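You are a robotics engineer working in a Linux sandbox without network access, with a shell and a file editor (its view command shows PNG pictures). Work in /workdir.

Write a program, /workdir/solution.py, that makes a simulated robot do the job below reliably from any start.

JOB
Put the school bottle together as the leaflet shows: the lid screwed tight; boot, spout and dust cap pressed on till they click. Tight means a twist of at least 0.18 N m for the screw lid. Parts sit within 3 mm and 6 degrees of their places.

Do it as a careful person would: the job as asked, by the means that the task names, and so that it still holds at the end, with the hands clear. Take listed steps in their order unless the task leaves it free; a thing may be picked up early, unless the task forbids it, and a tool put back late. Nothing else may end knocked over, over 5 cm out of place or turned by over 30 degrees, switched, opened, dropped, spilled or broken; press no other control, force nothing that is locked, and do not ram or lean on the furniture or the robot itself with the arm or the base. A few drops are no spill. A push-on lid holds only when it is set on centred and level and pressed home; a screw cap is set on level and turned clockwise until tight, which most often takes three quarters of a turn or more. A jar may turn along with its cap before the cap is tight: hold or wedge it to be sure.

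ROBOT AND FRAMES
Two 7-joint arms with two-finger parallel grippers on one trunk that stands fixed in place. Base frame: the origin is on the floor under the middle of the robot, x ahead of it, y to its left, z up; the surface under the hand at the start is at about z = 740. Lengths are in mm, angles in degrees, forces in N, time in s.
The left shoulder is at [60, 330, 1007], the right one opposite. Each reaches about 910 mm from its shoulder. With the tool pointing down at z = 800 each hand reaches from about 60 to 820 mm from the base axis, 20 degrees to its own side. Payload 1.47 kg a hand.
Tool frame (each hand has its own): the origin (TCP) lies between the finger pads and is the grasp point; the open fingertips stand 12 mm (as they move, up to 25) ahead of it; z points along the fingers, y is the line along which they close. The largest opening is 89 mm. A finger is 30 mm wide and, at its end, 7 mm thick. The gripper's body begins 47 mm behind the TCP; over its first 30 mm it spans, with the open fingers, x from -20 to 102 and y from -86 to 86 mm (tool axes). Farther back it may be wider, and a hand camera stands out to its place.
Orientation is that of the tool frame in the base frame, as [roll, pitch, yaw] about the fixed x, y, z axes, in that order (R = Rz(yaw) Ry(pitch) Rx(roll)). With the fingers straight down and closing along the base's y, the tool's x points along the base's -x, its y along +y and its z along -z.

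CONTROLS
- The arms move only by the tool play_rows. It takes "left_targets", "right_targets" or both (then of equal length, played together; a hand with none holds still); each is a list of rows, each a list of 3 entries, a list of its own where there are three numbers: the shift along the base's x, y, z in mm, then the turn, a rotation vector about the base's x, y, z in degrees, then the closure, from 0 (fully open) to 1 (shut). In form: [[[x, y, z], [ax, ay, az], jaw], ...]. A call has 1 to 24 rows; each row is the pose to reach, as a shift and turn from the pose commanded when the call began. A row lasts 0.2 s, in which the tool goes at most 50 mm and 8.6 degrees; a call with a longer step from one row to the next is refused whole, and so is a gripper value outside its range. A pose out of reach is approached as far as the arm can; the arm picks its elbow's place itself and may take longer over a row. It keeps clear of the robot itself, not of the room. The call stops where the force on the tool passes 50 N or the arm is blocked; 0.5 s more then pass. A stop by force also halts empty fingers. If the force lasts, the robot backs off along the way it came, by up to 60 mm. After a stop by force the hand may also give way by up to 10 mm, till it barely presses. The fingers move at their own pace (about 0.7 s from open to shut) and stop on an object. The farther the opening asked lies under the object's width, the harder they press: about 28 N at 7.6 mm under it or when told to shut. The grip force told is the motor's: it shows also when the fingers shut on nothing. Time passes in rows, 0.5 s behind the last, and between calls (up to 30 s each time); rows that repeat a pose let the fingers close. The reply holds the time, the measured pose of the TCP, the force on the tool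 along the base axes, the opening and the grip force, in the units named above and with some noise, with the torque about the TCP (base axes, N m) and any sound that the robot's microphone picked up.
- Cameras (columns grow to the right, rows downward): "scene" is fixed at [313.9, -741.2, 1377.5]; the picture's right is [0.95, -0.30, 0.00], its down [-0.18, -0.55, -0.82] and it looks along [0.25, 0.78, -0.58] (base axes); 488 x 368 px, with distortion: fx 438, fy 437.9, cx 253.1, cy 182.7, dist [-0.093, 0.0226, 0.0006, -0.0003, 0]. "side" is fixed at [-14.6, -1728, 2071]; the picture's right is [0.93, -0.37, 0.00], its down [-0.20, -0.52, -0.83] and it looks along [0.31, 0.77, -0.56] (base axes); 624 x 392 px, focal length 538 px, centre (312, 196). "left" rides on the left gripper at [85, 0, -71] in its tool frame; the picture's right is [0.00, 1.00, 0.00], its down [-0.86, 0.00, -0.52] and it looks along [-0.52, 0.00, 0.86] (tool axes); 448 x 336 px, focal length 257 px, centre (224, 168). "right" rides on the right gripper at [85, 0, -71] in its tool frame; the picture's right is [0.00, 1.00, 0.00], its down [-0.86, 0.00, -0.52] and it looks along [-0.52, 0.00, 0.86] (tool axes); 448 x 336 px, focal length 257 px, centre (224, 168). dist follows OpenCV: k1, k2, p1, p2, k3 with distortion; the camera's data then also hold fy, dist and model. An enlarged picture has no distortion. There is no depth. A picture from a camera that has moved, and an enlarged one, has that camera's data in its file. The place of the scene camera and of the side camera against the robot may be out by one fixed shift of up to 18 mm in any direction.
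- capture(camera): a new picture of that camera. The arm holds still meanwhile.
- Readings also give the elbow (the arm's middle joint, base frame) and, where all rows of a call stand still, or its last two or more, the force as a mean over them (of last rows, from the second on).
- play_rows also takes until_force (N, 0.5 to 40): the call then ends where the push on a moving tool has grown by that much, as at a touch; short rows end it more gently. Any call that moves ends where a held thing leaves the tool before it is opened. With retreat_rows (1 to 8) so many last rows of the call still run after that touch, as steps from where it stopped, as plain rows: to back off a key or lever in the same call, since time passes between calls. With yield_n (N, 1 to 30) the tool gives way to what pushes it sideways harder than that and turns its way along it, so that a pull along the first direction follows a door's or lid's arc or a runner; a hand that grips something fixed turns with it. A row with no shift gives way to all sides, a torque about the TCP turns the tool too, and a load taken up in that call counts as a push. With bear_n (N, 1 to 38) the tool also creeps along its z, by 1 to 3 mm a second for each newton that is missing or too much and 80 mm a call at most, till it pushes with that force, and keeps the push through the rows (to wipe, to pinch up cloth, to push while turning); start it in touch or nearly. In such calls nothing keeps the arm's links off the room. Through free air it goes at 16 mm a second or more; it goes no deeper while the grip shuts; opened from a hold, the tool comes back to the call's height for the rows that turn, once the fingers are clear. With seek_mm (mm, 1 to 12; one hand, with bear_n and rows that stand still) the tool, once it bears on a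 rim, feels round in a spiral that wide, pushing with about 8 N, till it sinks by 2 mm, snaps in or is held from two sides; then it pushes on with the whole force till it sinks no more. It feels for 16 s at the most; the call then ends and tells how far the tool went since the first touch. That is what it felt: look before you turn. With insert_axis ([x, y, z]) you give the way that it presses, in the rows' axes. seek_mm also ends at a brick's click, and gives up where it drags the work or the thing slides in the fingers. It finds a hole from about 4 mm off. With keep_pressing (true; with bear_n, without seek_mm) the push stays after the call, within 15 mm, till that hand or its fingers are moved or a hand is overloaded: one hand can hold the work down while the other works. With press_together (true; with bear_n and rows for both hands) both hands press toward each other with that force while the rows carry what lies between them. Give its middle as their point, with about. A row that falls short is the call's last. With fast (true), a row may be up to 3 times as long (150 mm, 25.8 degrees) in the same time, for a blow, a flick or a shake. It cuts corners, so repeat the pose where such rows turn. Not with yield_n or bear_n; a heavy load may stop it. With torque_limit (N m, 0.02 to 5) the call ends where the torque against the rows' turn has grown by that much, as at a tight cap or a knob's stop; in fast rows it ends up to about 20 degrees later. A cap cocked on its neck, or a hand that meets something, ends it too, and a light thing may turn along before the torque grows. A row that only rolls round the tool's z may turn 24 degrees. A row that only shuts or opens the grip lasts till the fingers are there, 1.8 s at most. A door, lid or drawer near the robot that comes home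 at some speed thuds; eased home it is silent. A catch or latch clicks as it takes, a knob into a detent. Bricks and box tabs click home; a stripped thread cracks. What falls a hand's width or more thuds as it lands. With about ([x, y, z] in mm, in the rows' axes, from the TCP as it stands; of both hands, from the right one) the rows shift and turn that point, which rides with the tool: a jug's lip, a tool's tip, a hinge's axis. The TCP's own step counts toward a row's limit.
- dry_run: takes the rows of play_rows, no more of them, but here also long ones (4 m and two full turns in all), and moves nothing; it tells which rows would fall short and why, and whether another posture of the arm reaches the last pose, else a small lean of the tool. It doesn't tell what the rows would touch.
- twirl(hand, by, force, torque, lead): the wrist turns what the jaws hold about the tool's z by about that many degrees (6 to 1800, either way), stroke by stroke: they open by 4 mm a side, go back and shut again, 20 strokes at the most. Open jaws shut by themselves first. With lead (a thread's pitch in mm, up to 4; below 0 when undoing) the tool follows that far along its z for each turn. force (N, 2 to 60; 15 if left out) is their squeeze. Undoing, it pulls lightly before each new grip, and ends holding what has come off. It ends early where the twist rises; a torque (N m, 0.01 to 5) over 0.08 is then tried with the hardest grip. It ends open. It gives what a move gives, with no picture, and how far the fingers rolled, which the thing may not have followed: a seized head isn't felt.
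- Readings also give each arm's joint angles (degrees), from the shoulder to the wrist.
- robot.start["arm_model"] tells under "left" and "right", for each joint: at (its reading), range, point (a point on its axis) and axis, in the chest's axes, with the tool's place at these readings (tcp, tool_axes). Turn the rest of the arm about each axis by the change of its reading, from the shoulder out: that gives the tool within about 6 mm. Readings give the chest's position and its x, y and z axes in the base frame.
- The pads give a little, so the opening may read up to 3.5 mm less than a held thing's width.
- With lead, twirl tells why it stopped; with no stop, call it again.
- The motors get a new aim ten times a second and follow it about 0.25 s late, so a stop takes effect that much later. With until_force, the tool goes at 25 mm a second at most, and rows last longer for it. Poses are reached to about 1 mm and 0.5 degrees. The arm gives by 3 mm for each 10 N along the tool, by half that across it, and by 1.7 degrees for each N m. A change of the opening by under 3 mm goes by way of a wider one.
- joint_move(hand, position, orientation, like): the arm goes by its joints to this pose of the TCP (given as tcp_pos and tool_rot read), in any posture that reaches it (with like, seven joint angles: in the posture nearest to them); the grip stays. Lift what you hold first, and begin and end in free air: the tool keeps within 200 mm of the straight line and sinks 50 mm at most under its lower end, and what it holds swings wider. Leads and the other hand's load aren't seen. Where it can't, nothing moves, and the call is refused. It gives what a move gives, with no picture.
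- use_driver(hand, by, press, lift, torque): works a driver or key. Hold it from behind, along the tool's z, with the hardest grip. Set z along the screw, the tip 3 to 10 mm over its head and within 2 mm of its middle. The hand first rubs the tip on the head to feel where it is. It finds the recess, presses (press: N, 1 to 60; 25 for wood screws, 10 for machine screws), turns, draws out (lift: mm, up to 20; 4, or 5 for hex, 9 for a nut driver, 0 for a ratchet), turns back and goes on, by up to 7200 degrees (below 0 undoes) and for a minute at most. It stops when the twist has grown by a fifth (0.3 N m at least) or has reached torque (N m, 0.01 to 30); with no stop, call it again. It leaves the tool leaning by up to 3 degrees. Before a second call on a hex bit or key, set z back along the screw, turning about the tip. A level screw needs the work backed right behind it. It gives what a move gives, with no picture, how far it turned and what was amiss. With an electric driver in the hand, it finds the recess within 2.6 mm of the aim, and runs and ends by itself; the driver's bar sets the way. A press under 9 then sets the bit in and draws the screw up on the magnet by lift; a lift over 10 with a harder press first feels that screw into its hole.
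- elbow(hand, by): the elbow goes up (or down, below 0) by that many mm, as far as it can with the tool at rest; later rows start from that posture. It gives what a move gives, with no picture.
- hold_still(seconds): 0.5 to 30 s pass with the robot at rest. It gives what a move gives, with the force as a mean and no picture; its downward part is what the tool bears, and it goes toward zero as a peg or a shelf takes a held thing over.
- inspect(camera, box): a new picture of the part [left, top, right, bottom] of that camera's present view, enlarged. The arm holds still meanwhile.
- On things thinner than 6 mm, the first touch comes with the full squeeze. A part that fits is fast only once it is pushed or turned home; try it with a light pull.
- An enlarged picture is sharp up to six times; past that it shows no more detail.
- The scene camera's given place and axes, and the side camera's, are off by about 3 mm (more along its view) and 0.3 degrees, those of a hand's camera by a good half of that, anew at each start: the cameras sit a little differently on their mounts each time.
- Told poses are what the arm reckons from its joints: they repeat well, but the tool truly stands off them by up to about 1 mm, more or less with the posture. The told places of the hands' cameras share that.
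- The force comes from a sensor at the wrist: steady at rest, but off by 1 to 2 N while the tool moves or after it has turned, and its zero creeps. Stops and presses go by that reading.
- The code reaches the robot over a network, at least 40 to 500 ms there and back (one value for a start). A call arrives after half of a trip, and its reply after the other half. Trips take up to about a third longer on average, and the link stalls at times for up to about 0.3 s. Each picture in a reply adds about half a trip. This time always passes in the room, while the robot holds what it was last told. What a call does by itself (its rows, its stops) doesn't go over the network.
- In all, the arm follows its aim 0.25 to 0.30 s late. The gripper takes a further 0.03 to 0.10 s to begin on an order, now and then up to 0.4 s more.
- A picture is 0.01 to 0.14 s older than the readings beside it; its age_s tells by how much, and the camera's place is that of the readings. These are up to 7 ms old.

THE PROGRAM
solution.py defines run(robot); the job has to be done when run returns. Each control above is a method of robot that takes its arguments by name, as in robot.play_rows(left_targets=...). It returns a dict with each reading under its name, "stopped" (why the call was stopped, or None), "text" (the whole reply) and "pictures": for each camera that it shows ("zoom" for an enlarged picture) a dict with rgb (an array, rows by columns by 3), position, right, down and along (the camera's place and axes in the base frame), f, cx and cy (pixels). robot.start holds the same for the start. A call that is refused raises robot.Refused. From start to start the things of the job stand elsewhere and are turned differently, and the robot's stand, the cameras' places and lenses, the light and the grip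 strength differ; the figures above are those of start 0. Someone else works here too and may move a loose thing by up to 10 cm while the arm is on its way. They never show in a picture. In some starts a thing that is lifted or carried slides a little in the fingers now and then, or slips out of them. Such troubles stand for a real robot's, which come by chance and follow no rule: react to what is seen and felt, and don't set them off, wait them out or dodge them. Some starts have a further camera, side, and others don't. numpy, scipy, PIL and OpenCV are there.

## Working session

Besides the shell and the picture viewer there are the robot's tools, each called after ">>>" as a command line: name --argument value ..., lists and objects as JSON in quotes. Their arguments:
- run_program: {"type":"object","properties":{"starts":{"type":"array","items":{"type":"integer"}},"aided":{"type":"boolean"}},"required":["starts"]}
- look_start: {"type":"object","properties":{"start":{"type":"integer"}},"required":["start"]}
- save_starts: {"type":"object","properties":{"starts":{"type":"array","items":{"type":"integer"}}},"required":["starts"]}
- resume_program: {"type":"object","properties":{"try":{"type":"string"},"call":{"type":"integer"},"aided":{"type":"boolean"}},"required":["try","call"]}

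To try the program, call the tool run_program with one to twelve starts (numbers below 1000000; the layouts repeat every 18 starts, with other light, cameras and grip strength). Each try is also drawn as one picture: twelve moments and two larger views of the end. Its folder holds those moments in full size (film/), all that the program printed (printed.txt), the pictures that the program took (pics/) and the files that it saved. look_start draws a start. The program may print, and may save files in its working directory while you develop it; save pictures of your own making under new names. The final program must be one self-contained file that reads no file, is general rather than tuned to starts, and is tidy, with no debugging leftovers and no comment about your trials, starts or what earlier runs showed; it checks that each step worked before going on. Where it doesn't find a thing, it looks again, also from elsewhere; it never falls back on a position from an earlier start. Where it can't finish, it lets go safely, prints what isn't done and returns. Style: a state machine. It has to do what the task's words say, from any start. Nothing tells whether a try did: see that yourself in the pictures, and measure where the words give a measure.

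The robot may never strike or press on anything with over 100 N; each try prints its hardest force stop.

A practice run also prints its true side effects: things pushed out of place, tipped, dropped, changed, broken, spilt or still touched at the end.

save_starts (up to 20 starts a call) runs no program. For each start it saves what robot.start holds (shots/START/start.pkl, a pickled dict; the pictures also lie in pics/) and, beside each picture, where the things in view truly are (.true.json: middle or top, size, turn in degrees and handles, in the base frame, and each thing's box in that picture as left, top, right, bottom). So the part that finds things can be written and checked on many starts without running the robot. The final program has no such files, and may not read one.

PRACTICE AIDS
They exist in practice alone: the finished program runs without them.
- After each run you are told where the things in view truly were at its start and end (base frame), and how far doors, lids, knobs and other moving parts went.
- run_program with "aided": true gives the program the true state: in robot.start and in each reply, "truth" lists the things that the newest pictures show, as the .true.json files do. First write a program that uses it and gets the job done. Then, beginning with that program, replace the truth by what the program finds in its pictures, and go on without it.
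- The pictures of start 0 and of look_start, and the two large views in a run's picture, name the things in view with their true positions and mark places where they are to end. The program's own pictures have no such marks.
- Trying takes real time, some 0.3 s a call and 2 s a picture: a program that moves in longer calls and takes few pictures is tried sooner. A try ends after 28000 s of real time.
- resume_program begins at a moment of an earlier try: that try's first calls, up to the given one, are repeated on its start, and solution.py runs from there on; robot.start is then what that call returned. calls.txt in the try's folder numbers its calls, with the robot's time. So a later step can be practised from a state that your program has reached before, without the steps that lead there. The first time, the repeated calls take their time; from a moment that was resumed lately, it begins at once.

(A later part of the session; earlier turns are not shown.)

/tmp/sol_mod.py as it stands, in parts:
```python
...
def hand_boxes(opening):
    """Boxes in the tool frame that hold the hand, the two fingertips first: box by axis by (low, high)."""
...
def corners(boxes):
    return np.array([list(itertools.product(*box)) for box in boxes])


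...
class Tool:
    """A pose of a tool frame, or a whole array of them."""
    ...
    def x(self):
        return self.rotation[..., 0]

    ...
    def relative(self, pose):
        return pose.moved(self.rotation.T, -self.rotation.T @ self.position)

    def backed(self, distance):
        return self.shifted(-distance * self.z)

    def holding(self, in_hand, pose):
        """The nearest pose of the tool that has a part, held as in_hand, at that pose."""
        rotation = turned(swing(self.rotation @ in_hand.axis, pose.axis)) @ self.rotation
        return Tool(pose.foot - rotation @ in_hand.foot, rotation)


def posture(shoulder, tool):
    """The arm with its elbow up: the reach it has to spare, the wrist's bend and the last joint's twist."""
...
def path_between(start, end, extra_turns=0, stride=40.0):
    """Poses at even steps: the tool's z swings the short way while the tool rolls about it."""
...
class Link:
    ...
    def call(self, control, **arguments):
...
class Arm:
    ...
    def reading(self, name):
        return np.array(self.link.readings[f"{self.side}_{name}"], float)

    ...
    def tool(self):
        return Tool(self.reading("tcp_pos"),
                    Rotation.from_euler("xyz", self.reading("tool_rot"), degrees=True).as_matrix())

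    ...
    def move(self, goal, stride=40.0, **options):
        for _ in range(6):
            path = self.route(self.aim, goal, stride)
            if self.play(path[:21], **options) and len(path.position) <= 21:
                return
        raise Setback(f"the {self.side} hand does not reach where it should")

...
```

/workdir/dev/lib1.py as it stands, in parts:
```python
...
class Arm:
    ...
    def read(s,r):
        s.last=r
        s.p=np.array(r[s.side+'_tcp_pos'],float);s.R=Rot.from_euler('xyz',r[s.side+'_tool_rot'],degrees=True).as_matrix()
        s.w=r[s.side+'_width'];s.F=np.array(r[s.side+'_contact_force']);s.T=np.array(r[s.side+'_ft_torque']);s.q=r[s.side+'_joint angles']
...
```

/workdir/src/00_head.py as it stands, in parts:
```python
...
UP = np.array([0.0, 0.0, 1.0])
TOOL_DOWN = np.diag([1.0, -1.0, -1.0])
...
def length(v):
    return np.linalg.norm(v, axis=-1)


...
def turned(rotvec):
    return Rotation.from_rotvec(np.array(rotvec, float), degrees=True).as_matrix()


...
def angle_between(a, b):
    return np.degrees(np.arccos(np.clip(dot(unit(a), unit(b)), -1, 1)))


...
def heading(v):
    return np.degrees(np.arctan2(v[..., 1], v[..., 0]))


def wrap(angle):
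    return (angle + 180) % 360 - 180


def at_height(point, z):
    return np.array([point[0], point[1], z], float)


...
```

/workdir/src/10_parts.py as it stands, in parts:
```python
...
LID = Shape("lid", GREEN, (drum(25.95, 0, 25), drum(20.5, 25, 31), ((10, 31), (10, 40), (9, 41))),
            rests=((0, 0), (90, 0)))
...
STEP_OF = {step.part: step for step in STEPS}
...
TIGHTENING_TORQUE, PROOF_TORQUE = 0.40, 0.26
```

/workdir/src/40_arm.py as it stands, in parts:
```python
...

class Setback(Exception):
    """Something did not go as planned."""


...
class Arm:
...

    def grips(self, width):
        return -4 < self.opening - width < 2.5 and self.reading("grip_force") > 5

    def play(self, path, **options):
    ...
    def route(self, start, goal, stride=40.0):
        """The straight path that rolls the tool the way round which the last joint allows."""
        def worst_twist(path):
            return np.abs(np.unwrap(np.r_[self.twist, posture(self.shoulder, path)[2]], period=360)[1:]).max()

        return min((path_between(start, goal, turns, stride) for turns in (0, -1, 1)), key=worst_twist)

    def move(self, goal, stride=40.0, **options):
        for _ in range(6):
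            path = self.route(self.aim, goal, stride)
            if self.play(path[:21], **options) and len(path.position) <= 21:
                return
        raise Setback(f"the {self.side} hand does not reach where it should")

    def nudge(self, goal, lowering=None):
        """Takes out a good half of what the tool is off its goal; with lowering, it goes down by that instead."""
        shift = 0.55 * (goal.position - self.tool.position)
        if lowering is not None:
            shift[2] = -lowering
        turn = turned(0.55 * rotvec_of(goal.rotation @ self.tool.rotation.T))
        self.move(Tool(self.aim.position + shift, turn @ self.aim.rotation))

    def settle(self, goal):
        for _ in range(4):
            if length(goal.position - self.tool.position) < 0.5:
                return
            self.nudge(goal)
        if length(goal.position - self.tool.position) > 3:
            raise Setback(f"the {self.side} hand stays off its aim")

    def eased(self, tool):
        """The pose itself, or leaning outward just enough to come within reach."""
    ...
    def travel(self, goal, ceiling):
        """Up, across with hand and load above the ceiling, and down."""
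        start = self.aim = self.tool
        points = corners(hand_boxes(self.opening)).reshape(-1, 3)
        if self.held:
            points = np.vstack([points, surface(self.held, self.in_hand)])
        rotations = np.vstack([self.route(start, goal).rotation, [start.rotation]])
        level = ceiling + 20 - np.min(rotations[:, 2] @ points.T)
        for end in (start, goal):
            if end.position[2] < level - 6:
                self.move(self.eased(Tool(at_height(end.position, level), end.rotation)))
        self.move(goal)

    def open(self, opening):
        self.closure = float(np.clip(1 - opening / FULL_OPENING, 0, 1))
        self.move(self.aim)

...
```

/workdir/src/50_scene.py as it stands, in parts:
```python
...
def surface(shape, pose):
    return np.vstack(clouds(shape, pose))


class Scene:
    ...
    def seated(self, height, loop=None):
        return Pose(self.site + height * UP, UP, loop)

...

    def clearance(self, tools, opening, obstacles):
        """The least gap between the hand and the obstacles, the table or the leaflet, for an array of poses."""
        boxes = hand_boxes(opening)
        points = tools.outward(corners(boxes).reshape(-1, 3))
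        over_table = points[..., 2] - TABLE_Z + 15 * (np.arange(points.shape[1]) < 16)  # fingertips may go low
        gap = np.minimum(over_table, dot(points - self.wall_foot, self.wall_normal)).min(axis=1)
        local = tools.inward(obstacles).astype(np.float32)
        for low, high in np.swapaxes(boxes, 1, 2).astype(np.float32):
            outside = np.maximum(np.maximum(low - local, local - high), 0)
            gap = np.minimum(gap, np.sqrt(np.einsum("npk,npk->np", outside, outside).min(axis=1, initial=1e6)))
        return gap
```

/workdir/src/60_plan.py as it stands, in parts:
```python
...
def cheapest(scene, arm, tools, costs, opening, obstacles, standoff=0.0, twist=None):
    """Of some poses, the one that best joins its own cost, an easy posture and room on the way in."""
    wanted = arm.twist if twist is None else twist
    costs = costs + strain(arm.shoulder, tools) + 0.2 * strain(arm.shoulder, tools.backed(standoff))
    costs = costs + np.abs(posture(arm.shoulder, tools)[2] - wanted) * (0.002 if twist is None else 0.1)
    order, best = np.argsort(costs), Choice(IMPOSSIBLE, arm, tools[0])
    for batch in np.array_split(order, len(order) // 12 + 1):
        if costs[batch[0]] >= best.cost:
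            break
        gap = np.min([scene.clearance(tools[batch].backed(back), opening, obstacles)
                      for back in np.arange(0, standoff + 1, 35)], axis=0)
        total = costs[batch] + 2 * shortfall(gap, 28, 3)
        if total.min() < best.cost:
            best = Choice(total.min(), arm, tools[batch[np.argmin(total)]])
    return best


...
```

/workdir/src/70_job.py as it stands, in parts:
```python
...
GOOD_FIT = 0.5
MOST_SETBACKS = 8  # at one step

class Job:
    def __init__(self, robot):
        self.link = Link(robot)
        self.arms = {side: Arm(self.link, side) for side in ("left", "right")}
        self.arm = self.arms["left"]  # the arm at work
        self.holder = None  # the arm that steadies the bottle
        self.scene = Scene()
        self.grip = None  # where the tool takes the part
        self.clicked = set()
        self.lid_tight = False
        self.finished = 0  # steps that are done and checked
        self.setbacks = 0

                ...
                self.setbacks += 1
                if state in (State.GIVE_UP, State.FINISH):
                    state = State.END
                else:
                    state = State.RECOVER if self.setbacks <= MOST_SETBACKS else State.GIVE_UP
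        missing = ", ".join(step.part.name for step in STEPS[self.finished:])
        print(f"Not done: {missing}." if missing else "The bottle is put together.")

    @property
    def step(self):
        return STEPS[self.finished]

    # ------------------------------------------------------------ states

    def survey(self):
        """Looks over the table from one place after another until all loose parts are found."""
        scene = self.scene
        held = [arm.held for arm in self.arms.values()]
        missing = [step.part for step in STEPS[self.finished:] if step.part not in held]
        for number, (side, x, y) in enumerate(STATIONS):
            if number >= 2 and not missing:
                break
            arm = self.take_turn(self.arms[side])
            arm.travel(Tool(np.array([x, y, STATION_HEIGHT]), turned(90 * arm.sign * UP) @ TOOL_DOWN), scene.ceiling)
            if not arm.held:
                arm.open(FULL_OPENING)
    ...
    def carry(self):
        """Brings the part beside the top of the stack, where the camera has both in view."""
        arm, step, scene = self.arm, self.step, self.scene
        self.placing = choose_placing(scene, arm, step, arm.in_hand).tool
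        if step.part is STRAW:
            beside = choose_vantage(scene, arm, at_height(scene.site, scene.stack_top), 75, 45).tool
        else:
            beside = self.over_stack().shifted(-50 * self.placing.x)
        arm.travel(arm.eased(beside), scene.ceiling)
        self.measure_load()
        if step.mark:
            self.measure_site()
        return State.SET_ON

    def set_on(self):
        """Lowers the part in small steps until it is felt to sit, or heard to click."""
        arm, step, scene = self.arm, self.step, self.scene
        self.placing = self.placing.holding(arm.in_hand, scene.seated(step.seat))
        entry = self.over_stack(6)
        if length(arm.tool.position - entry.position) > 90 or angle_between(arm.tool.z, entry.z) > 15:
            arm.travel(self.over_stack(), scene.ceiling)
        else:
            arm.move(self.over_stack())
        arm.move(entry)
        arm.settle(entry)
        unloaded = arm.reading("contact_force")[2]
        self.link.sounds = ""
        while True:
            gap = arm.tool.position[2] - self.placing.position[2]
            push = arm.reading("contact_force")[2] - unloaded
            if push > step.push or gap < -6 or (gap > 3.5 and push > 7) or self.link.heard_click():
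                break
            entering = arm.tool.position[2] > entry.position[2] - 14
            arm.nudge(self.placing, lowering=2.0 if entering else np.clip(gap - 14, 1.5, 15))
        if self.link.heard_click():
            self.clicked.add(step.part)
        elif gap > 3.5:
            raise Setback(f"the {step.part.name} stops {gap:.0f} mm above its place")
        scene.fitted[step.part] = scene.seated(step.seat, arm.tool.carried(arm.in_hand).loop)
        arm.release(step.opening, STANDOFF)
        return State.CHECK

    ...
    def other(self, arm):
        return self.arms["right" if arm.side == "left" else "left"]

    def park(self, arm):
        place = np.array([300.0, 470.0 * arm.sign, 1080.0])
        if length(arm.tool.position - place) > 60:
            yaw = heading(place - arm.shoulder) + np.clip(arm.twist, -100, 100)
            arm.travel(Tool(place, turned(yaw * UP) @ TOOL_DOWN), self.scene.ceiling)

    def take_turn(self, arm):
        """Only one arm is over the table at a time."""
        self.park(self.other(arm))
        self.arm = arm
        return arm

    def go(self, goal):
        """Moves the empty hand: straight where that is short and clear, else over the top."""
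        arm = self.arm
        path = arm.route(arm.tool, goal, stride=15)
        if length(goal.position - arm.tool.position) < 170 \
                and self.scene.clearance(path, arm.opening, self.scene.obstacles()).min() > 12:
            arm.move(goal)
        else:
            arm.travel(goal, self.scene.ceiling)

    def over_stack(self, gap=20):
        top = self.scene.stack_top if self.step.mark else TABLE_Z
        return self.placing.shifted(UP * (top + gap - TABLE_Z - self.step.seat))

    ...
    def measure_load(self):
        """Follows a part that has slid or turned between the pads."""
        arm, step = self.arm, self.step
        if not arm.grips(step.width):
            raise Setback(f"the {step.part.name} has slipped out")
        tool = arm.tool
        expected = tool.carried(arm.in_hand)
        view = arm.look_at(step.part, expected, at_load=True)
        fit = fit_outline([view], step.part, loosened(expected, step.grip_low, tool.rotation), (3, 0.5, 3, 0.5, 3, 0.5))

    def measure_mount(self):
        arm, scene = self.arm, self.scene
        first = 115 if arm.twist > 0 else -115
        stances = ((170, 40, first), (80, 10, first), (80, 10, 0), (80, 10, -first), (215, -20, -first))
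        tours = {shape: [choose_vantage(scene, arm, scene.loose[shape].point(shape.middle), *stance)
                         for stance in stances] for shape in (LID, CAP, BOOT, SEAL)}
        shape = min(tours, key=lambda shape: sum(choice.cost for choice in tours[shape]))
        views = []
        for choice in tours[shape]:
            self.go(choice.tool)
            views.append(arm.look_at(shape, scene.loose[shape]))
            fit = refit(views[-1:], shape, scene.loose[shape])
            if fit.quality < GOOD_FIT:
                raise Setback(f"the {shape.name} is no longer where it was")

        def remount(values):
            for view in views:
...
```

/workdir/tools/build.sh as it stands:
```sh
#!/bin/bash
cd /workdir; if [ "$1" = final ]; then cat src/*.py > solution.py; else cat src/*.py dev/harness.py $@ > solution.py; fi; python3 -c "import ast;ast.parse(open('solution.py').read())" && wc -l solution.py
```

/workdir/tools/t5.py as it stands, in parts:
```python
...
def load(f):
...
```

View /workdir/start0/pics/000_scene.png

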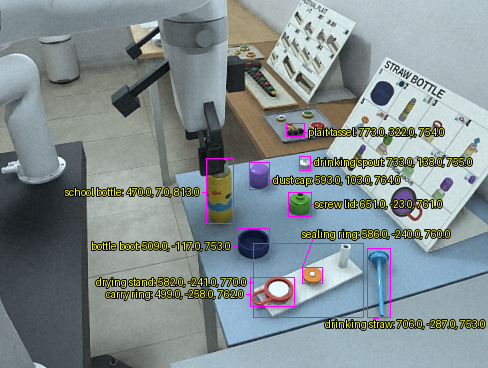

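```bash
cd /workdir && ls runs | tail -20; ls runs/014_start7 runs/014_start7/film; cat runs/014_start7/printed.txt; cat tools/S.py; cat tools/seg.sh; cat dev/lib1.py; cat dev/e8.py
```

```text
009_start7
010_start7
011_start16
011_start31
011_start35
011_start5
012_start7
013_start36
013_start37
013_start38
013_start39
013_start40
013_start41
013_start42
013_start43
013_start44
013_start45
013_start46
013_start47
014_start7
runs/014_start7:
calls.txt
film
film.png
fits.pkl
log.txt
pics
printed.txt
solution.py

runs/014_start7/film:
00_0s.png
01_30s.png
02_70s.png
03_94s.png
04_121s.png
05_167s.png
06_207s.png
07_287s.png
08_355s.png
09_436s.png
10_597s.png
11_654s.png
CARRY: stopped in row 10 (right hand): the held thing left the tool; the commanded pose is now the measured one
CARRY: stopped in row 6 (right hand): the held thing left the tool; the commanded pose is now the measured one
SURVEY: not found: lid
SURVEY: not found: lid
SURVEY: not found: lid
SURVEY: not found: lid
SURVEY: not found: lid
SURVEY: not found: lid
SURVEY: not found: lid
Not done: lid, spout, dust cap.
import glob,sys,types
_src=''.join(open(f).read() for f in sorted(glob.glob('/workdir/src/*.py')))
open('/tmp/sol_mod.py','w').write(_src);sys.path.insert(0,'/tmp')
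from sol_mod import *
import sol_mod as M
import pickle,time,json
from PIL import Image
np.set_printoptions(precision=2,suppress=True,linewidth=200)
SH={'bottle boot':BOOT,'carry ring':RING,'sealing ring':SEAL,'screw lid':LID,'drinking spout':SPOUT,'dust cap':CAP,'drinking straw':STRAW,'school bottle':BOTTLE}
def overlay(view,shape,pose,like=False,text=''):
    im=view.rgb.astype(np.uint8).copy()
    if like: im=np.repeat((view.likeness(shape.colour)*255).astype(np.uint8)[...,None],3,2)
    if pose is not None:
        pts,n=outline(view,shape,pose)
        if len(pts):
            px=view.project(pts);off,ok=find_edges(view,shape.colour,px,n,3)
            for p,o,k in zip(px,off,ok): cv2.circle(im,tuple(int(round(x)) for x in p),1,(0,255,0) if k and abs(o)<1.6 else (255,0,0),-1)
    cv2.putText(im,text,(3,14),0,.5,(255,0,0),1)
    return im
def sheet(ims,cols=4,scale=1.,out='/workdir/view/a.png'):
    h=max(i.shape[0] for i in ims);w=max(i.shape[1] for i in ims);rows=-(-len(ims)//cols)
    M_=np.zeros((h*rows,w*cols,3),np.uint8)
    for k,i in enumerate(ims): M_[k//cols*h:k//cols*h+i.shape[0],k%cols*w:k%cols*w+i.shape[1]]=i
    Image.fromarray(M_).resize((int(w*cols*scale),int(h*rows*scale)),Image.LANCZOS).save(out)
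#!/bin/bash
# seg.sh run from to : log lines between two call numbers
awk -v a=$2 -v b=$3 '{ if (match($0,/#[0-9]+/)) n=substr($0,RSTART+1,RLENGTH-1)+0; if(n>=a&&n<=b) print }' /workdir/runs/$1*/log.txt | sed 's/^ *//; s/, / /g; s/play_//' | cut -c1-${4:-170}
import numpy as np, time, pickle
from scipy.spatial.transform import Rotation as Rot
np.set_printoptions(precision=2,suppress=True,linewidth=200)
def Rz(d): return Rot.from_euler('z',d,degrees=True).as_matrix()
def Ry(d): return Rot.from_euler('y',d,degrees=True).as_matrix()
def Rx(d): return Rot.from_euler('x',d,degrees=True).as_matrix()
def rv(M): return Rot.from_matrix(M).as_rotvec(degrees=True)
def rm(v): return Rot.from_rotvec(np.array(v,float),degrees=True).as_matrix()
DOWN=np.diag([1.,-1,-1])
def down(yaw=0): return Rz(yaw)@DOWN
def tip(w): return 12+55*(np.cos(np.arcsin(w/110-.155))-.76)
class Arm:
    def __init__(s,robot,side):
        s.r=robot;s.side=side
        s.read(robot.start if side+'_tcp_pos' in robot.start else robot.hold_still(seconds=.5));s.cp=s.p.copy();s.cR=s.R.copy();s.jaw=1. if s.last[side+'_grip_force']>3 else max(0,1-s.w/88.8)
    def read(s,r):
        s.last=r
        s.p=np.array(r[s.side+'_tcp_pos'],float);s.R=Rot.from_euler('xyz',r[s.side+'_tool_rot'],degrees=True).as_matrix()
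        s.w=r[s.side+'_width'];s.F=np.array(r[s.side+'_contact_force']);s.T=np.array(r[s.side+'_ft_torque']);s.q=r[s.side+'_joint angles']
    def sync(s): s.cp=s.p.copy();s.cR=s.R.copy()
    def rows(s,rows,**kw):
        r=s.r.play_rows(**{s.side+'_targets':rows},**kw);s.read(r);s.sync();return r
    def go(s,p=None,R=None,jaw=None,step=45,turn=8,hold=0,w=None,**kw):
        p=s.cp if p is None else np.array(p,float);R=s.cR if R is None else R
        if jaw is not None:s.jaw=jaw
        d=p-s.cp
        if w is None:w=rv(R@s.cR.T)
        else: w=np.array(w,float);R=rm(w)@s.cR
        n=max(1,int(np.ceil(max(np.linalg.norm(d)/step,np.linalg.norm(w)/turn))))
        ks=list(range(1,n+1))+[n]*hold;k0=0
        while ks:
            c,ks=ks[:24],ks[24:]
            rows=[[(d*(k-k0)/n).tolist(),(w*(k-k0)/n).tolist(),s.jaw] for k in c];k0=c[-1]
            r=s.r.play_rows(**{s.side+'_targets':rows},**kw);s.read(r)
            if r['stopped'] or 'bear_n' in kw or 'out of reach' in r['text']:
                s.sync();return r
        s.cp=p.copy();s.cR=R.copy();return r
    def yaw(s,y,p=None):
        cur=np.degrees(np.arctan2(s.cR[1,0],s.cR[0,0]));sg=1 if s.side=='left' else -1
        q=(s.q[6]+sg*(y-cur)+180)%360-180
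        s.go(p,w=[0,0,sg*(q-s.q[6])])
    def up(s,z): return s.go([s.cp[0],s.cp[1],z])
    def fix(s,p,R):
        for i in range(2):
            s.go(s.cp+(np.array(p)-s.p),R@s.R.T@s.cR)
            print('  fix',s.p-p,rv(s.R@R.T))
    def grip(s,w): return s.go(jaw=float(np.clip(1-w/88.8,0,1)))
    def show(s,tag=''):
        extra=[l for l in s.last['text'].split('\n') if not l.startswith(('left_','right_','chest','clock','left joints','right joints'))]
        print(tag,s.last['clock'],s.p,s.last[s.side+'_tool_rot'],'w',s.w,'g',s.last[s.side+'_grip_force'],'F',s.F,'T',s.T,[e[:90] for e in extra if e.startswith('stopped')],[e for e in extra if not e.startswith('stopped')])
    def cam(s):
        C=np.array([[0,1,0],[-.8555,0,-.5178],[-.5178,0,.8555]])
        return dict(position=s.p+s.R@[85,0,-71],right=s.R@C[0],down=s.R@C[1],along=s.R@C[2],f=257.4,cx=224,cy=168)
    def zoom(s,P,rad):
        return zoom(s.r,s.side,s.cam(),P,rad,(448,336))
def zoom(robot,name,c,P,rad,size):
    d=np.array(P)-c['position'];z=d@c['along'];u=c['cx']+c['f']*(d@c['right'])/z;v=c['cy']+c['f']*(d@c['down'])/z
    h=c['f']*rad/z;w=h*size[0]/size[1]
    b=[int(max(0,u-w)),int(max(0,v-h)),int(min(size[0],u+w)),int(min(size[1],v+h))]
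    return robot.inspect(camera=name,box=b)
def szoom(robot,P,rad,name='scene'):
    c=robot.capture(camera=name)['pictures'][name]
    return zoom(robot,name,c,P,rad,c['rgb'].shape[1::-1])
def tr(r): return {t['name']:t for t in r['truth']}
def truth(robot,*names):
    T={}
    for c in ('scene','left','right','side'):
        T.update(tr(robot.capture(camera=c)))
        if all(n in T for n in names):break
    for n in names: print('   T',n,*[T[n][k] for k in ('centre','yaw','tilt','foot_top_z') if n in T])
    return T
def run(robot):
    L=Arm(robot,'left');R=Arm(robot,'right');S=np.array([492.,42.])
    def at(xy,z): return [xy[0],xy[1],z]
    def st(tag,n,A):
        T=tr(robot.capture(camera='scene'))
        if n not in T or 'school bottle' not in T:T.update(tr(robot.capture(camera='side')))
        l=T.get(n);b=T.get('school bottle')
        print(tag,A.last['clock'],A.p,A.last[A.side+'_tool_rot'][2],'w',A.w,A.F,A.T[2],n[-4:],l and (l['foot_top_z'][0],l['yaw'],l['tilt']),'bot',b and (b['foot_top_z'][0],b['yaw'],b['centre'][:2]),[x[:400] for x in A.last['text'].split('\n') if not x.startswith(('left_','left j','right_','right j','chest','clock'))])
    def press(A,n,z0,z1,F):
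        A.go(at(S,z0));A.go(hold=2);f0=A.F[2]
        for z in np.arange(z0-1.5,z1,-1.5):
            A.go(at(S,z));h=[x for x in A.last['text'].split('\n') if x.startswith('heard')]
            print('    ',n,z,A.p,round(A.F[2]-f0,1),h)
            if A.F[2]-f0>F:break
        st('pressed',n,A)
        A.go(at(S,A.p[2]+.5))
    R.go([400,-300,1050])
    c=[671,237];L.yaw(-90,at(c,1000));L.up(862);L.grip(0);L.up(950);L.go(at(S,950));press(L,'school bottle',880,850,10);L.grip(75);L.up(1040)
    L.go([450,300,1050])
    c=[447.9,-108.5]
    R.yaw(174,at(c,1000));R.grip(70);z=757.5+tip(54);R.up(z);R.grip(0);R.up(950);R.yaw(-90);R.go(at(S,950));R.up(z+138);press(R,'carry ring',z+116,z+100,2);R.grip(66);R.up(1000)
    R.go([400,-300,1050])
    h=np.radians(126);e=np.radians(7);a=np.array([np.cos(h)*np.cos(e),np.sin(h)*np.cos(e),np.sin(e)]);c=np.array([608,33,753.])
    g=c+76*a
    L.yaw(126,at(g,1040));L.grip(28)
    Rg=down(126)@Ry(7)
    p=g-Rg[:,2]*15
    L.go(p-Rg[:,2]*50,Rg);L.zoom(g,50);L.go(p,step=5,until_force=4);L.show();L.grip(0);L.show('grip');L.up(1040)
    L.go([550,150,1080],down(90))
    Rv=np.array([[0,0,1.],[-1,0,0],[0,-1,0]]).T
    L.yaw(-90);L.go(None,Rv)
    L.sync();L.go([S[0],S[1]+17,1060]);L.go([S[0],S[1]+17,935],step=5,until_force=4);L.show();L.go([S[0],S[1]+16,914],step=2);L.show()
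    L.grip(25);L.go(L.cp+[0,10,40]);L.sync();L.go([500,150,1050]);L.go(None,down(-90));L.go([400,300,1050]);truth(robot,'drinking straw','school bottle')
    c=[523,-116]
    R.yaw(-6,at(c,1000));R.grip(55);R.up(830);z=757.5+tip(38);R.up(z);R.grip(0);R.show('grip')
    R.up(960);R.go(at(S,960));press(R,'sealing ring',z+143,z+128,2);R.grip(50);R.up(980)
    c=[682,-73]
    R.yaw(130,at(c,1000));R.grip(70);z=746+tip(52);R.up(z);R.grip(0);R.show('grip');R.up(980)
    R.go(at(S,980));press(R,'screw lid',z+152,z+130,4);R.grip(70);R.up(1000);st('set','screw lid',R)
    c,s=np.cos(np.radians(25)),np.sin(np.radians(25))
    for az in (-70,):
        d=Rz(az)[:,0];tz=c*d-s*np.array([0,0,1]);tx=-s*d-c*np.array([0,0,1]);Rh=np.column_stack([tx,np.cross(tz,tx),tz])
        P=np.array(at(S,820))-12.8*tz
        L.grip(88);L.yaw(az+180,at(P-60*d,1000));L.go(None,Rh);L.go(P-60*d);L.show('pre');print(L.q);L.go(P,step=10);L.show('at');print(L.q);robot.capture(camera='left');L.grip(0);L.show('hold');st('held','screw lid',L)
    R.up(z+143);robot.capture(camera='side')
    for i in range(3):
        r=robot.twirl(hand='right',by=720,force=15,torque=.3,lead=4);R.read(r);L.read(r);R.sync();st('twirl','screw lid',R);L.show();print(R.q)
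        if 'twist' in r['text']:break
    R.grip(0);st('regrip','screw lid',R)
    for i in range(10):
        R.go(w=[0,0,-1]);L.read(R.last);st('tw','screw lid',R);print('     L',L.T,L.F)
    R.grip(70);R.sync();R.up(1000);R.go([400,-300,1050]);L.grip(88);L.go(L.cp-60*d);L.up(1030);L.go(None,down(az+180))
    S=np.array(truth(robot,'screw lid')['screw lid']['centre'][:2])
    for n,c,w,zt,z1 in (('drinking spout',[531,197],28,742.5,909),('dust cap',[361,50],50,756,903)):
        L.sync();L.yaw(-90,at(c,1030));L.grip(w+16);z=zt+tip(w);L.up(z+40);L.up(z);L.grip(0);L.up(1030);L.go(at(S,1030));z+=z1-740;L.up(z+30)
        press(L,n,z+12,z-20,15);L.grip(w+12);L.sync();L.up(1030);st('off',n,L);L.zoom(at(S,900),50)
    szoom(robot,at(S,850),130)
```

```bash
cd /workdir && cat > dev/x1.py <<'EOF'
def run(robot):
    job=Job(robot); 
    print({k:(np.round(v,1).tolist()) for k,v in robot.start['arm_model']['right'].items()})
    for side in ('right','left'):
        a=job.arms[side]
        def show(tag):
            print(tag,job.link.readings['clock'],a.tool.position,[int(q) for q in a.reading('joint angles')],a.reading('elbow'),'pred %.0f true %.0f'%(posture(a.shoulder,a.tool)[2],a.twist))
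        def elbow():
            try:
                r=job.link.call('elbow',hand=side,by=300);show('elbow');print([x for x in r['text'].split('\n') if not x.startswith(('left_','left j','right_','right j','chest','clock'))])
            except Setback as e: print(e)
        show('start')
        for p,yaw in (((520,270,1100),90),((500,100,950),-120),((600,0,900),120),((400,100,900),-140)):
            a.move(Tool(np.array(p,float)*[1,a.sign,1],turned(yaw*a.sign*UP)@TOOL_DOWN));show('move');elbow()
        job.park(a);show('park');elbow()
EOF
tools/build.sh dev/x1.py; grep -n ' r ' runs/014_start7/log.txt | awk 'NR%12==0' | cut -c1-200 | sed 's/F \[.*Tz//' | head -30
```

```text
1402 solution.py
70:    #55 t71.8 r play_1 [519.7, -270.3, 1100.2] [-179.9, -0.1, -89.9] w 80.9 g 0.0  -0.01 q [-138, 3, 147, 98, -1, 84, 98]
86:    #69 t91.9 r play_6 [337.6, 203.7, 930.7] [179.8, 0.0, -29.9] w 63.5 g 28.2  0.01 q [-93, -30, 148, 85, 16, 68, 82]
100:    #82 t103.1 r play_1 [379.8, 180.3, 765.4] [180.0, -0.3, -29.6] w 80.9 g 0.0  0.0 q [-99, -43, 152, 94, 24, 48, 72]
309:    #268 t306.1 r play_6 [683.3, -72.8, 798.5] [-180.0, -0.2, 39.9] w 51.1 g 27.6  0.0 q [-10, 71, 67, 64, -63, 78, 7]
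338:    #289 t339.1 r play_1 [478.8, 50.5, 830.7] [-180.0, -0.2, -79.9] w 68.8 g 0.0  0.01 q [-8, 49, 64, 100, -49, 64, 152]
362:    #308 t367.5 r play_8 [520.6, -269.3, 1100.6] [-179.9, -0.1, -90.3] w 69.1 g 0.0  0.0 q [-67, 44, 109, 94, -42, 100, 130]
390:    #337 t408.1 r play_8 [519.8, -269.4, 1099.7] [179.8, -0.3, -89.9] w 88.7 g 0.1  -0.01 q [-68, 42, 109, 94, -40, 99, 129]
418:    #366 t451.4 r play_8 [520.5, -270.9, 1100.0] [179.8, -0.2, -90.1] w 88.7 g 0.0  -0.01 q [-69, 40, 108, 94, -38, 98, 127]
446:    #395 t491.6 r play_8 [520.6, -270.8, 1099.8] [179.8, -0.1, -90.1] w 88.7 g 0.1  -0.02 q [-70, 38, 107, 95, -36, 96, 126]
474:    #424 t536.7 r play_8 [519.6, -271.4, 1100.2] [-179.9, -0.1, -90.5] w 88.7 g 0.0  -0.01 q [-72, 36, 107, 95, -34, 95, 125]
502:    #453 t581.4 r play_8 [520.6, -269.7, 1100.4] [179.5, -0.2, -90.0] w 88.7 g 0.0  -0.01 q [-73, 33, 105, 95, -31, 94, 122]
530:    #482 t624.7 r play_8 [520.8, -271.8, 1100.6] [180.0, -0.3, -90.1] w 88.7 g 0.1  -0.03 q [-76, 28, 104, 96, -28, 91, 119]
```

>>> run_program --starts '[7]' --aided true

```text
start 7: the program crashed; ended at 0 s after 0 calls; force stops 0; side effects: none; picture: runs/015_start7/film.png
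truly, at the start (base frame, mm): bottle boot middle [492.0, 42.0, 753.0], turned 83.0 degrees; carry ring middle [434.0, -107.0, 762.0], turned 174.0 degrees; drinking straw middle [608.0, 33.0, 753.0], turned -144.0 degrees; sealing ring middle [523.0, -116.0, 760.0], turned 84.0 degrees; school bottle middle [671.0, 237.0, 813.0], turned 154.0 degrees; screw lid middle [682.0, -73.0, 761.0], turned -71.0 degrees; drinking spout middle [531.0, 197.0, 755.0], turned 2.0 degrees; dust cap middle [361.0, 50.0, 764.0], turned -52.0 degrees; drying stand middle [518.0, -115.0, 770.0], turned -96.0 degrees
truly, at the end (base frame, mm): bottle boot middle [492.0, 42.0, 753.0], turned 83.0 degrees; carry ring middle [434.0, -107.0, 762.0], turned 174.0 degrees; drinking straw middle [608.0, 33.0, 753.0], turned -144.0 degrees; sealing ring middle [523.0, -116.0, 760.0], turned 84.0 degrees; school bottle middle [671.0, 237.0, 813.0], turned 154.0 degrees; screw lid middle [682.0, -73.0, 761.0], turned -71.0 degrees; drinking spout middle [531.0, 197.0, 755.0], turned 2.0 degrees; dust cap middle [361.0, 50.0, 764.0], turned -52.0 degrees; drying stand middle [518.0, -115.0, 770.0], turned -96.0 degrees
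Traceback (most recent call last):
  File "solution.py", line 1390, in run
    print({k:(np.round(v,1).tolist()) for k,v in robot.start['arm_model']['right'].items()})
              ~~~~~~~~^^^^^
numpy._core._exceptions._UFuncOutputCastingError: Cannot cast ufunc 'multiply' output from dtype('float64') to dtype('bool') with casting rule 'same_kind'
```

```bash
cd /workdir && sed -i "s/    print({k:(np.round.*/    print(robot.start['arm_model']['right'])/" dev/x1.py && tools/build.sh dev/x1.py
```

```text
1402 solution.py
```

>>> run_program --starts '[7]' --aided true

```text
start 7: the program ran to its end; ended at 74 s after 28 calls; force stops 0; side effects: none; picture: runs/016_start7/film.png
truly, at the start (base frame, mm): bottle boot middle [492.0, 42.0, 753.0], turned 83.0 degrees; carry ring middle [434.0, -107.0, 762.0], turned 174.0 degrees; drinking straw middle [608.0, 33.0, 753.0], turned -144.0 degrees; sealing ring middle [523.0, -116.0, 760.0], turned 84.0 degrees; school bottle middle [671.0, 237.0, 813.0], turned 154.0 degrees; screw lid middle [682.0, -73.0, 761.0], turned -71.0 degrees; drinking spout middle [531.0, 197.0, 755.0], turned 2.0 degrees; dust cap middle [361.0, 50.0, 764.0], turned -52.0 degrees; drying stand middle [518.0, -115.0, 770.0], turned -96.0 degrees
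truly, at the end (base frame, mm): bottle boot middle [492.0, 42.0, 753.0], turned 83.0 degrees; carry ring middle [434.0, -107.0, 762.0], turned 174.0 degrees; drinking straw middle [608.0, 33.0, 753.0], turned -144.0 degrees; sealing ring middle [523.0, -116.0, 760.0], turned 84.0 degrees; school bottle middle [671.0, 237.0, 813.0], turned 154.0 degrees; screw lid middle [682.0, -73.0, 761.0], turned -71.0 degrees; drinking spout middle [531.0, 197.0, 755.0], turned 2.0 degrees; dust cap middle [361.0, 50.0, 764.0], turned -52.0 degrees; heat knob middle [488.0, -660.0, 749.0], turned -40.0 degrees
pred 92 true 92
elbow 16.3 [499.5 -99.6 949.6] [23, 6, 4, 112, 0, 61, -91] [ 134.9 -293.  1293. ] pred 92 true 92
['right hand out of reach, approached as far as the arm can: row 1']
move 23.6 [600.5  -0.2 900.2] [50, 38, -27, 77, 18, 68, 141] [ 217.8 -176.  1207.2] pred -151 true -141
elbow 24.6 [600.4  -0.3 900.3] [45, 37, -19, 78, 12, 67, 144] [ 224. -189. 1211.] pred -151 true -144
['right hand out of reach, approached as far as the arm can: row 1']
move 32.4 [399.5 -99.9 900. ] [28, -6, 5, 135, 0, 50, -106] [  74.9 -316.1 1304.1] pred 106 true 107
elbow 33.3 [399.5 -99.9 900.1] [28, -6, 5, 135, 0, 50, -106] [  74.9 -316.1 1304.1] pred 106 true 107
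['right hand out of reach, approached as far as the arm can: row 1']
park 36.1 [ 300.  -470.5 1079.6] [-3, -41, -17, 131, -11, 88, -86] [ -97.9 -336.  1258.9] pred 100 true 86
elbow 37.2 [ 300.3 -469.9 1079.3] [-15, -39, -9, 132, -6, 87, -92] [ -83.8 -299.  1266. ] pred 100 true 93
['right hand out of reach, approached as far as the arm can: row 1']
start 37.2 [ 383.5  258.9 1070. ] [65, -39, -37, 125, -22, 87, -144] [  24.1  482.1 1261. ] pred -168 true -144
move 45.2 [ 519.8  269.4 1100.5] [24, -2, -16, 98, 0, 84, 98] [  98.7  328.  1302.1] pred 97 true 98
elbow 46.1 [ 519.8  269.5 1099.8] [24, -2, -16, 98, 0, 84, 98] [  98.7  328.  1302.1] pred 97 true 98
['left hand out of reach, approached as far as the arm can: row 1']
move 52.7 [499.9 100.2 950.4] [30, 6, -3, 112, 0, 61, -92] [ 133.1  289.8 1293.1] pred -92 true -93
elbow 53.5 [499.9 100.2 950.6] [30, 6, -3, 112, 0, 61, -92] [ 133.1  289.8 1293.1] pred -92 true -92
['left hand out of reach, approached as far as the arm can: row 1']
move 60.9 [600.5  -0.3 900.6] [51, 38, -28, 77, 19, 68, 140] [ 216.1  175.  1207. ] pred 151 true 141
elbow 61.9 [600.3  -0.1 900.2] [45, 36, -20, 78, 13, 66, 143] [ 223.9  189.  1212. ] pred 151 true 144
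['left hand out of reach, approached as far as the arm can: row 1']
move 69.7 [400.   99.7 899.8] [29, -6, 5, 135, 0, 50, -106] [  74.9  317.  1304. ] pred -106 true -107
elbow 70.5 [399.8 100.2 900.2] [29, -6, 5, 135, 0, 50, -106] [  74.1  317.1 1304. ] pred -106 true -107
['left hand out of reach, approached as far as the arm can: row 1']
park 73.3 [ 300.   470.7 1079.7] [-3, -41, -17, 131, -11, 88, -85] [ -98.1  336.9 1259.2] pred -100 true -86
elbow 74.3 [ 300.2  469.9 1079.6] [-14, -40, -10, 132, -6, 87, -91] [ -85.8  303.1 1265. ] pred -100 true -92
['left hand out of reach, approached as far as the arm can: row 1']
```

```bash
cd /workdir && head -8 runs/016_start7/printed.txt | cut -c1-1500; tools/seg.sh 014 1 70 220 | grep ' r ' | sed 's/F \[.*Tz//'
```

```text
{'at': [41.37, -7.69, -13.34, 122.9, -1.99, 64.56, -150.99], 'range': [[-175.0, 175.0], [-116.0, 118.0], [-175.0, 175.0], [-3.0, 181.0], [-175.0, 175.0], [-95.0, 178.0], [-175.0, 175.0]], 'point': [[60.0, -330.0, 0.0], [60.0, -330.0, 0.0], [30.6, -355.9, 290.4], [76.6, -331.6, 297.2], [377.5, -167.8, 220.3], [377.5, -167.8, 220.3], [444.1, -131.0, 123.3]], 'axis': [[0.0, 0.0, 1.0], [-0.6609, 0.7505, 0.0], [-0.1005, -0.0885, 0.991], [-0.4715, 0.8813, 0.0309], [0.7902, 0.4378, -0.4289], [-0.4848, 0.8746, -0.0005], [0.0009, 0.0, -1.0]], 'slides': [False, False, False, False, False, False, False], 'tcp': [444.2, -131.0, -26.5], 'tool_axes': [[-1.0, 0.0002, -0.0009], [0.0002, 1.0, 0.0], [0.0009, 0.0, -1.0]]}
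start 0.0 [ 444.3 -130.9  980.7] [41, -7, -13, 122, -2, 64, -151] [  76.9 -332.1 1304.1] pred 153 true 151
move 8.0 [ 519.9 -270.  1099.6] [15, -2, -7, 97, 0, 84, 97] [ 101.  -326.  1302.1] pred -98 true -98
elbow 8.9 [ 519.9 -269.8 1099.7] [15, -2, -7, 97, 0, 84, 97] [ 101.  -326.  1302.1] pred -97 true -98
['right hand out of reach, approached as far as the arm can: row 1']
move 15.4 [499.6 -99.5 949.8] [23, 6, 4, 112, 0, 61, -91] [ 134.9 -293.  1293. ] pred 92 true 92
elbow 16.3 [499.5 -99.6 949.6] [23, 6, 4, 112, 0, 61, -91] [ 134.9 -293.  1293. ] pred 92 true 92
['right hand out of reach, approached as far as the arm can: row 1']
#1 t3.4 r 14 [299.5 -470.3 1079.9] [-179.9 -0.1 69.8] w 88.7 g 0.1  0.0 q [0 -42 -20 131 -13 89 -84]
#15 t21.5 r 20 [520.2 -269.6 1099.9] [179.8 0.0 -90.2] w 88.7 g 0.0  -0.01 q [-14 -2 21 97 1 84 96]
#16 t22.3 r 1 [520.5 -269.6 1099.8] [179.8 0.1 -90.0] w 88.7 g 0.0  0.0 q [-14 -2 21 97 1 84 96]
#18 t24.8 r 7 [528.0 -79.6 930.2] [180.0 0.0 -90.1] w 88.7 g 0.1  -0.01 q [0 15 30 106 -8 60 124]
#20 t26.1 r 3 [527.4 -109.6 840.1] [180.0 0.1 -90.1] w 88.7 g 0.1  0.01 q [-2 20 29 115 -13 47 124]
#22 t29.6 r 14 [518.5 -123.6 840.0] [-180.0 0.1 20.1] w 88.7 g 0.0  0.0 q [-22 23 49 118 -23 48 21]
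#24 t33.3 r 15 [535.4 -125.8 839.5] [179.9 -0.1 140.0] w 88.7 g 0.1  0.0 q [-36 39 67 113 -44 58 -87]
#26 t34.8 r 4 [512.6 -107.1 975.1] [179.8 0.0 139.8] w 88.7 g 0.0  -0.01 q [-45 29 84 106 -31 72 -91]
#28 t38.0 r 11 [299.3 -469.8 1080.1] [-179.8 0.0 60.9] w 88.7 g 0.1  0.0 q [-136 62 141 128 -34 104 -47]
#52 t69.5 r 19 [519.7 -270.5 1099.9] [-179.9 -0.1 -90.0] w 88.7 g 0.0  -0.01 q [-138 3 147 98 -1 84 98]
#53 t70.3 r 1 [519.8 -270.3 1100.1] [-179.9 -0.1 -89.9] w 88.7 g 0.0  0.0 q [-138 3 147 98 -1 84 98]
#55 t71.8 r 1 [519.7 -270.3 1100.2] [-179.9 -0.1 -89.9] w 80.9 g 0.0  -0.01 q [-138 3 147 98 -1 84 98]
#56 t75.1 r 10 [494.3 42.8 921.1] [-180.0 -0.3 -60.0] w 80.9 g 0.1  0.0 q [-114 -24 150 95 12 63 92]
#57 t77.1 r 3 [493.0 43.8 835.3] [-180.0 -0.3 -60.0] w 80.9 g 0.0  0.0 q [-115 -30 152 101 17 52 89]
#59 t78.0 r 1 [492.4 42.3 826.6] [179.9 -0.3 -60.0] w 80.9 g 0.0  0.0 q [-115 -31 152 102 17 51 89]
#60 t81.2 r 13 [493.1 42.6 765.3] [-180.0 -0.3 -60.0] w 80.9 g 0.2  0.0 q [-113 -39 150 102 25 44 84]
#61 t81.9 r 1 [493.0 42.2 765.1] [-179.8 0.2 -60.0] w 80.9 g 0.1  0.0 q [-113 -39 150 103 26 44 83]
#62 t82.7 r 1 [491.6 42.3 765.2] [-179.8 0.2 -60.0] w 80.9 g 0.1  -0.01 q [-113 -38 150 103 26 44 83]
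#63 t83.5 r 1 [493.0 42.3 765.4] [179.5 -0.1 -60.0] w 80.9 g 0.1  -0.01 q [-113 -39 150 102 25 45 84]
#64 t84.2 r 1 [492.9 42.7 765.5] [180.0 -0.3 -60.0] w 80.9 g 0.0  0.0 q [-113 -39 150 102 25 44 84]
#66 t86.1 r 1 [492.7 42.5 765.6] [180.0 -0.3 -60.0] w 63.5 g 28.6  0.0 q [-113 -39 150 102 25 44 84]
#67 t88.0 r 6 [492.3 42.9 795.7] [180.0 -0.3 -60.0] w 63.5 g 27.9  -0.01 q [-112 -35 149 102 22 48 86]
#68 t89.4 r 4 [491.8 42.1 930.1] [179.8 -0.1 -60.0] w 63.5 g 28.5  -0.01 q [-110 -24 145 95 15 65 90]
#69 t91.9 r 6 [337.6 203.7 930.7] [179.8 0.0 -29.9] w 63.5 g 28.2  0.01 q [-93 -30 148 85 16 68 82]
#70 t94.1 r 4 [336.4 204.6 784.2] [179.8 0.0 -29.8] w 63.5 g 28.2  0.0 q [-95 -41 152 93 23 50 78]
```

```bash
cd /workdir && python3 - <<'EOF'
import re
def sub(path, old, new, count=1):
    s=open(path).read()
    assert old in s, (path, old)
    open(path,'w').write(s.replace(old,new) if count==0 else s.replace(old,new,count))
A='src/40_arm.py'
sub(A,'''    def grips(self, width):''','''    @property
    def boxes(self):
        """Boxes in the tool frame that hold the hand and its load."""
        boxes = hand_boxes(self.opening)
        if self.held:
            points = surface(self.held, self.in_hand)
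            boxes = np.vstack([boxes, [np.column_stack([points.min(axis=0), points.max(axis=0)])]])
        return boxes

    def grips(self, width):''')
sub(A,'''    def nudge(self, goal''','''    def follow(self, waypoints):
        legs = [path_between(start, end) for start, end in zip([self.aim] + waypoints, waypoints)]
        path = Tool(np.vstack([leg.position for leg in legs]), np.vstack([leg.rotation for leg in legs]))
        for first in range(0, len(path.position), MOST_ROWS):
            rows = path[first:first + MOST_ROWS]
            if not self.play(rows):
                self.move(rows[-1])
        self.raise_elbow()

    def raise_elbow(self):
        """The elbow drifts sideways as the tool turns, while all plans reckon with it on top."""
        if abs(wrap(posture(self.shoulder, self.tool)[2] - self.twist)) > 14:
            self.link.call("elbow", hand=self.side, by=300)
            self.aim = self.tool

    def unwind(self):
        """Turns the shoulder's joints back to their middle; the hand must be in free air."""
        angles = self.reading("joint angles")
        like = [-self.sign * heading(self.tool.position - self.shoulder), 0, 0, angles[3], 0, angles[5], angles[6]]
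        self.link.call("joint_move", hand=self.side, position=self.reading("tcp_pos").tolist(),
                       orientation=self.reading("tool_rot").tolist(), like=np.array(like).tolist())
        self.aim = self.tool

    def nudge(self, goal''')
sub(A,'''self.play(path[:21], **options) and len(path.position) <= 21''','''self.play(path[:MOST_ROWS], **options) and len(path.position) <= MOST_ROWS''')
sub(A,'''class Setback(Exception):''','''MOST_ROWS = 21  # in a call; with more, a row's turn could pass half a circle


class Setback(Exception):''')
sub(A,'''            if length(goal.position - self.tool.position) < 0.5:''','''            if length(goal.position - self.tool.position) < 0.75:''')
sub(A,'''        points = corners(hand_boxes(self.opening)).reshape(-1, 3)
        if self.held:
            points = np.vstack([points, surface(self.held, self.in_hand)])
''','''        points = corners(self.boxes).reshape(-1, 3)
''')
sub(A,'''                self.move(self.eased(Tool(at_height(end.position, level), end.rotation)))
        self.move(goal)
''','''                self.move(self.eased(Tool(at_height(end.position, level), end.rotation)))
        self.move(goal)
        self.raise_elbow()
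''')
sub(A,'''    @property
    def boxes(self):''','''    @property
    def wound_up(self):
        return abs(self.reading("joint angles")[2]) > 70

    @property
    def boxes(self):''')
S='src/50_scene.py'
sub(S,'''    def clearance(self, tools, opening, obstacles):
        """The least gap between the hand and the obstacles, the table or the leaflet, for an array of poses."""
        boxes = hand_boxes(opening)
''','''    def low_route(self, arm, goal):
        """Waypoints that keep a load no higher than the things under it ask, so that it has not far to fall."""
        path, obstacles = arm.route(arm.aim, goal, stride=25), self.obstacles()
        floor = min(arm.aim.position[2], goal.position[2])
        levels = np.full(len(path.position), floor)
        for level in np.arange(floor, self.ceiling + 200, 12):
            tools = Tool(path.position * [1, 1, 0] + level * UP, path.rotation)
            tight = self.clearance(tools, arm.boxes, obstacles) < 18
            if not tight.any():
                break
            levels[tight] = level + 12
        levels = ndimage.maximum_filter1d(np.r_[floor, levels], 3)
        return [arm.eased(Tool(at_height(tool.position, level), tool.rotation))
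                for tool, level in zip([arm.aim, *path], levels)] + [goal]

    def clearance(self, tools, boxes, obstacles):
        """The least gap between the boxes and the obstacles, the table or the leaflet, for an array of poses."""
''')
P='src/60_plan.py'
sub(P,'''scene.clearance(tools[batch].backed(back), opening, obstacles)''','''scene.clearance(tools[batch].backed(back), hand_boxes(opening), obstacles)''')
J='src/70_job.py'
sub(J,'''self.scene.clearance(path, arm.opening, self.scene.obstacles()).min() > 12:
            arm.move(goal)''','''self.scene.clearance(path, arm.boxes, self.scene.obstacles()).min() > 12:
            arm.move(goal)
            arm.raise_elbow()''')
sub(J,'''        arm.travel(arm.eased(beside), scene.ceiling)
        self.measure_load()
''','''        arm.follow(scene.low_route(arm, arm.eased(beside)))
''')
sub(J,'''        self.placing = self.placing.holding(arm.in_hand, scene.seated(step.seat))
        entry = self.over_stack(6)
        if length(arm.tool.position - entry.position) > 90 or angle_between(arm.tool.z, entry.z) > 15:
            arm.travel(self.over_stack(), scene.ceiling)
        else:
            arm.move(self.over_stack())
        arm.move(entry)
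''','''        self.placing = self.placing.holding(arm.in_hand, scene.seated(step.seat))
        arm.follow(scene.low_route(arm, self.over_stack()))
        self.measure_load()
        self.placing = self.placing.holding(arm.in_hand, scene.seated(step.seat))
        entry = self.over_stack(6)
        arm.move(entry)
''')
sub(J,'''(3, 0.5, 3, 0.5, 3, 0.5))
''','''(3, 0.5, 3, 0.5, 3, 0.5))
        if fit.quality > GOOD_FIT and np.any(np.abs(fit.values[[0, 2, 4]]) > (1.2, 2.0, 2.5)):
            arm.in_hand = tool.relative(fit.pose)

    def try_lid(self):
        """The twist that the lid bears when it is turned on by a few degrees."""
        arm = self.arm
        arm.open(0)
        if not arm.grips(STEP_OF[LID].width):
            return 0.0
        unloaded, torque = arm.reading("ft_torque")[2], 0.0
        for _ in range(8):
            arm.move(Tool(arm.aim.position, turned(-0.7 * UP) @ arm.aim.rotation))
            torque = arm.reading("ft_torque")[2] - unloaded
            if torque > PROOF_TORQUE:
                break
        return torque
''')
sub(J,'''        self.grip = None  # where the tool takes the part
''','''        self.grip = None  # where the tool takes the part
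        self.placing = None  # where the tool is when the part sits
''')
sub(J,'''            arm.travel(Tool(place, turned(yaw * UP) @ TOOL_DOWN), self.scene.ceiling)
''','''            arm.travel(Tool(place, turned(yaw * UP) @ TOOL_DOWN), self.scene.ceiling)
        if arm.wound_up and not arm.held:
            arm.unwind()
''')
sub(J,'''        self.park(self.other(arm))
        self.arm = arm
''','''        self.park(self.other(arm))
        if arm.wound_up and not arm.held:
            self.park(arm)
        self.arm = arm
''')
sub(J,"MOST_SETBACKS = 8","MOST_SETBACKS = 3")
EOF
tools/build.sh
```

```text
1459 solution.py
```

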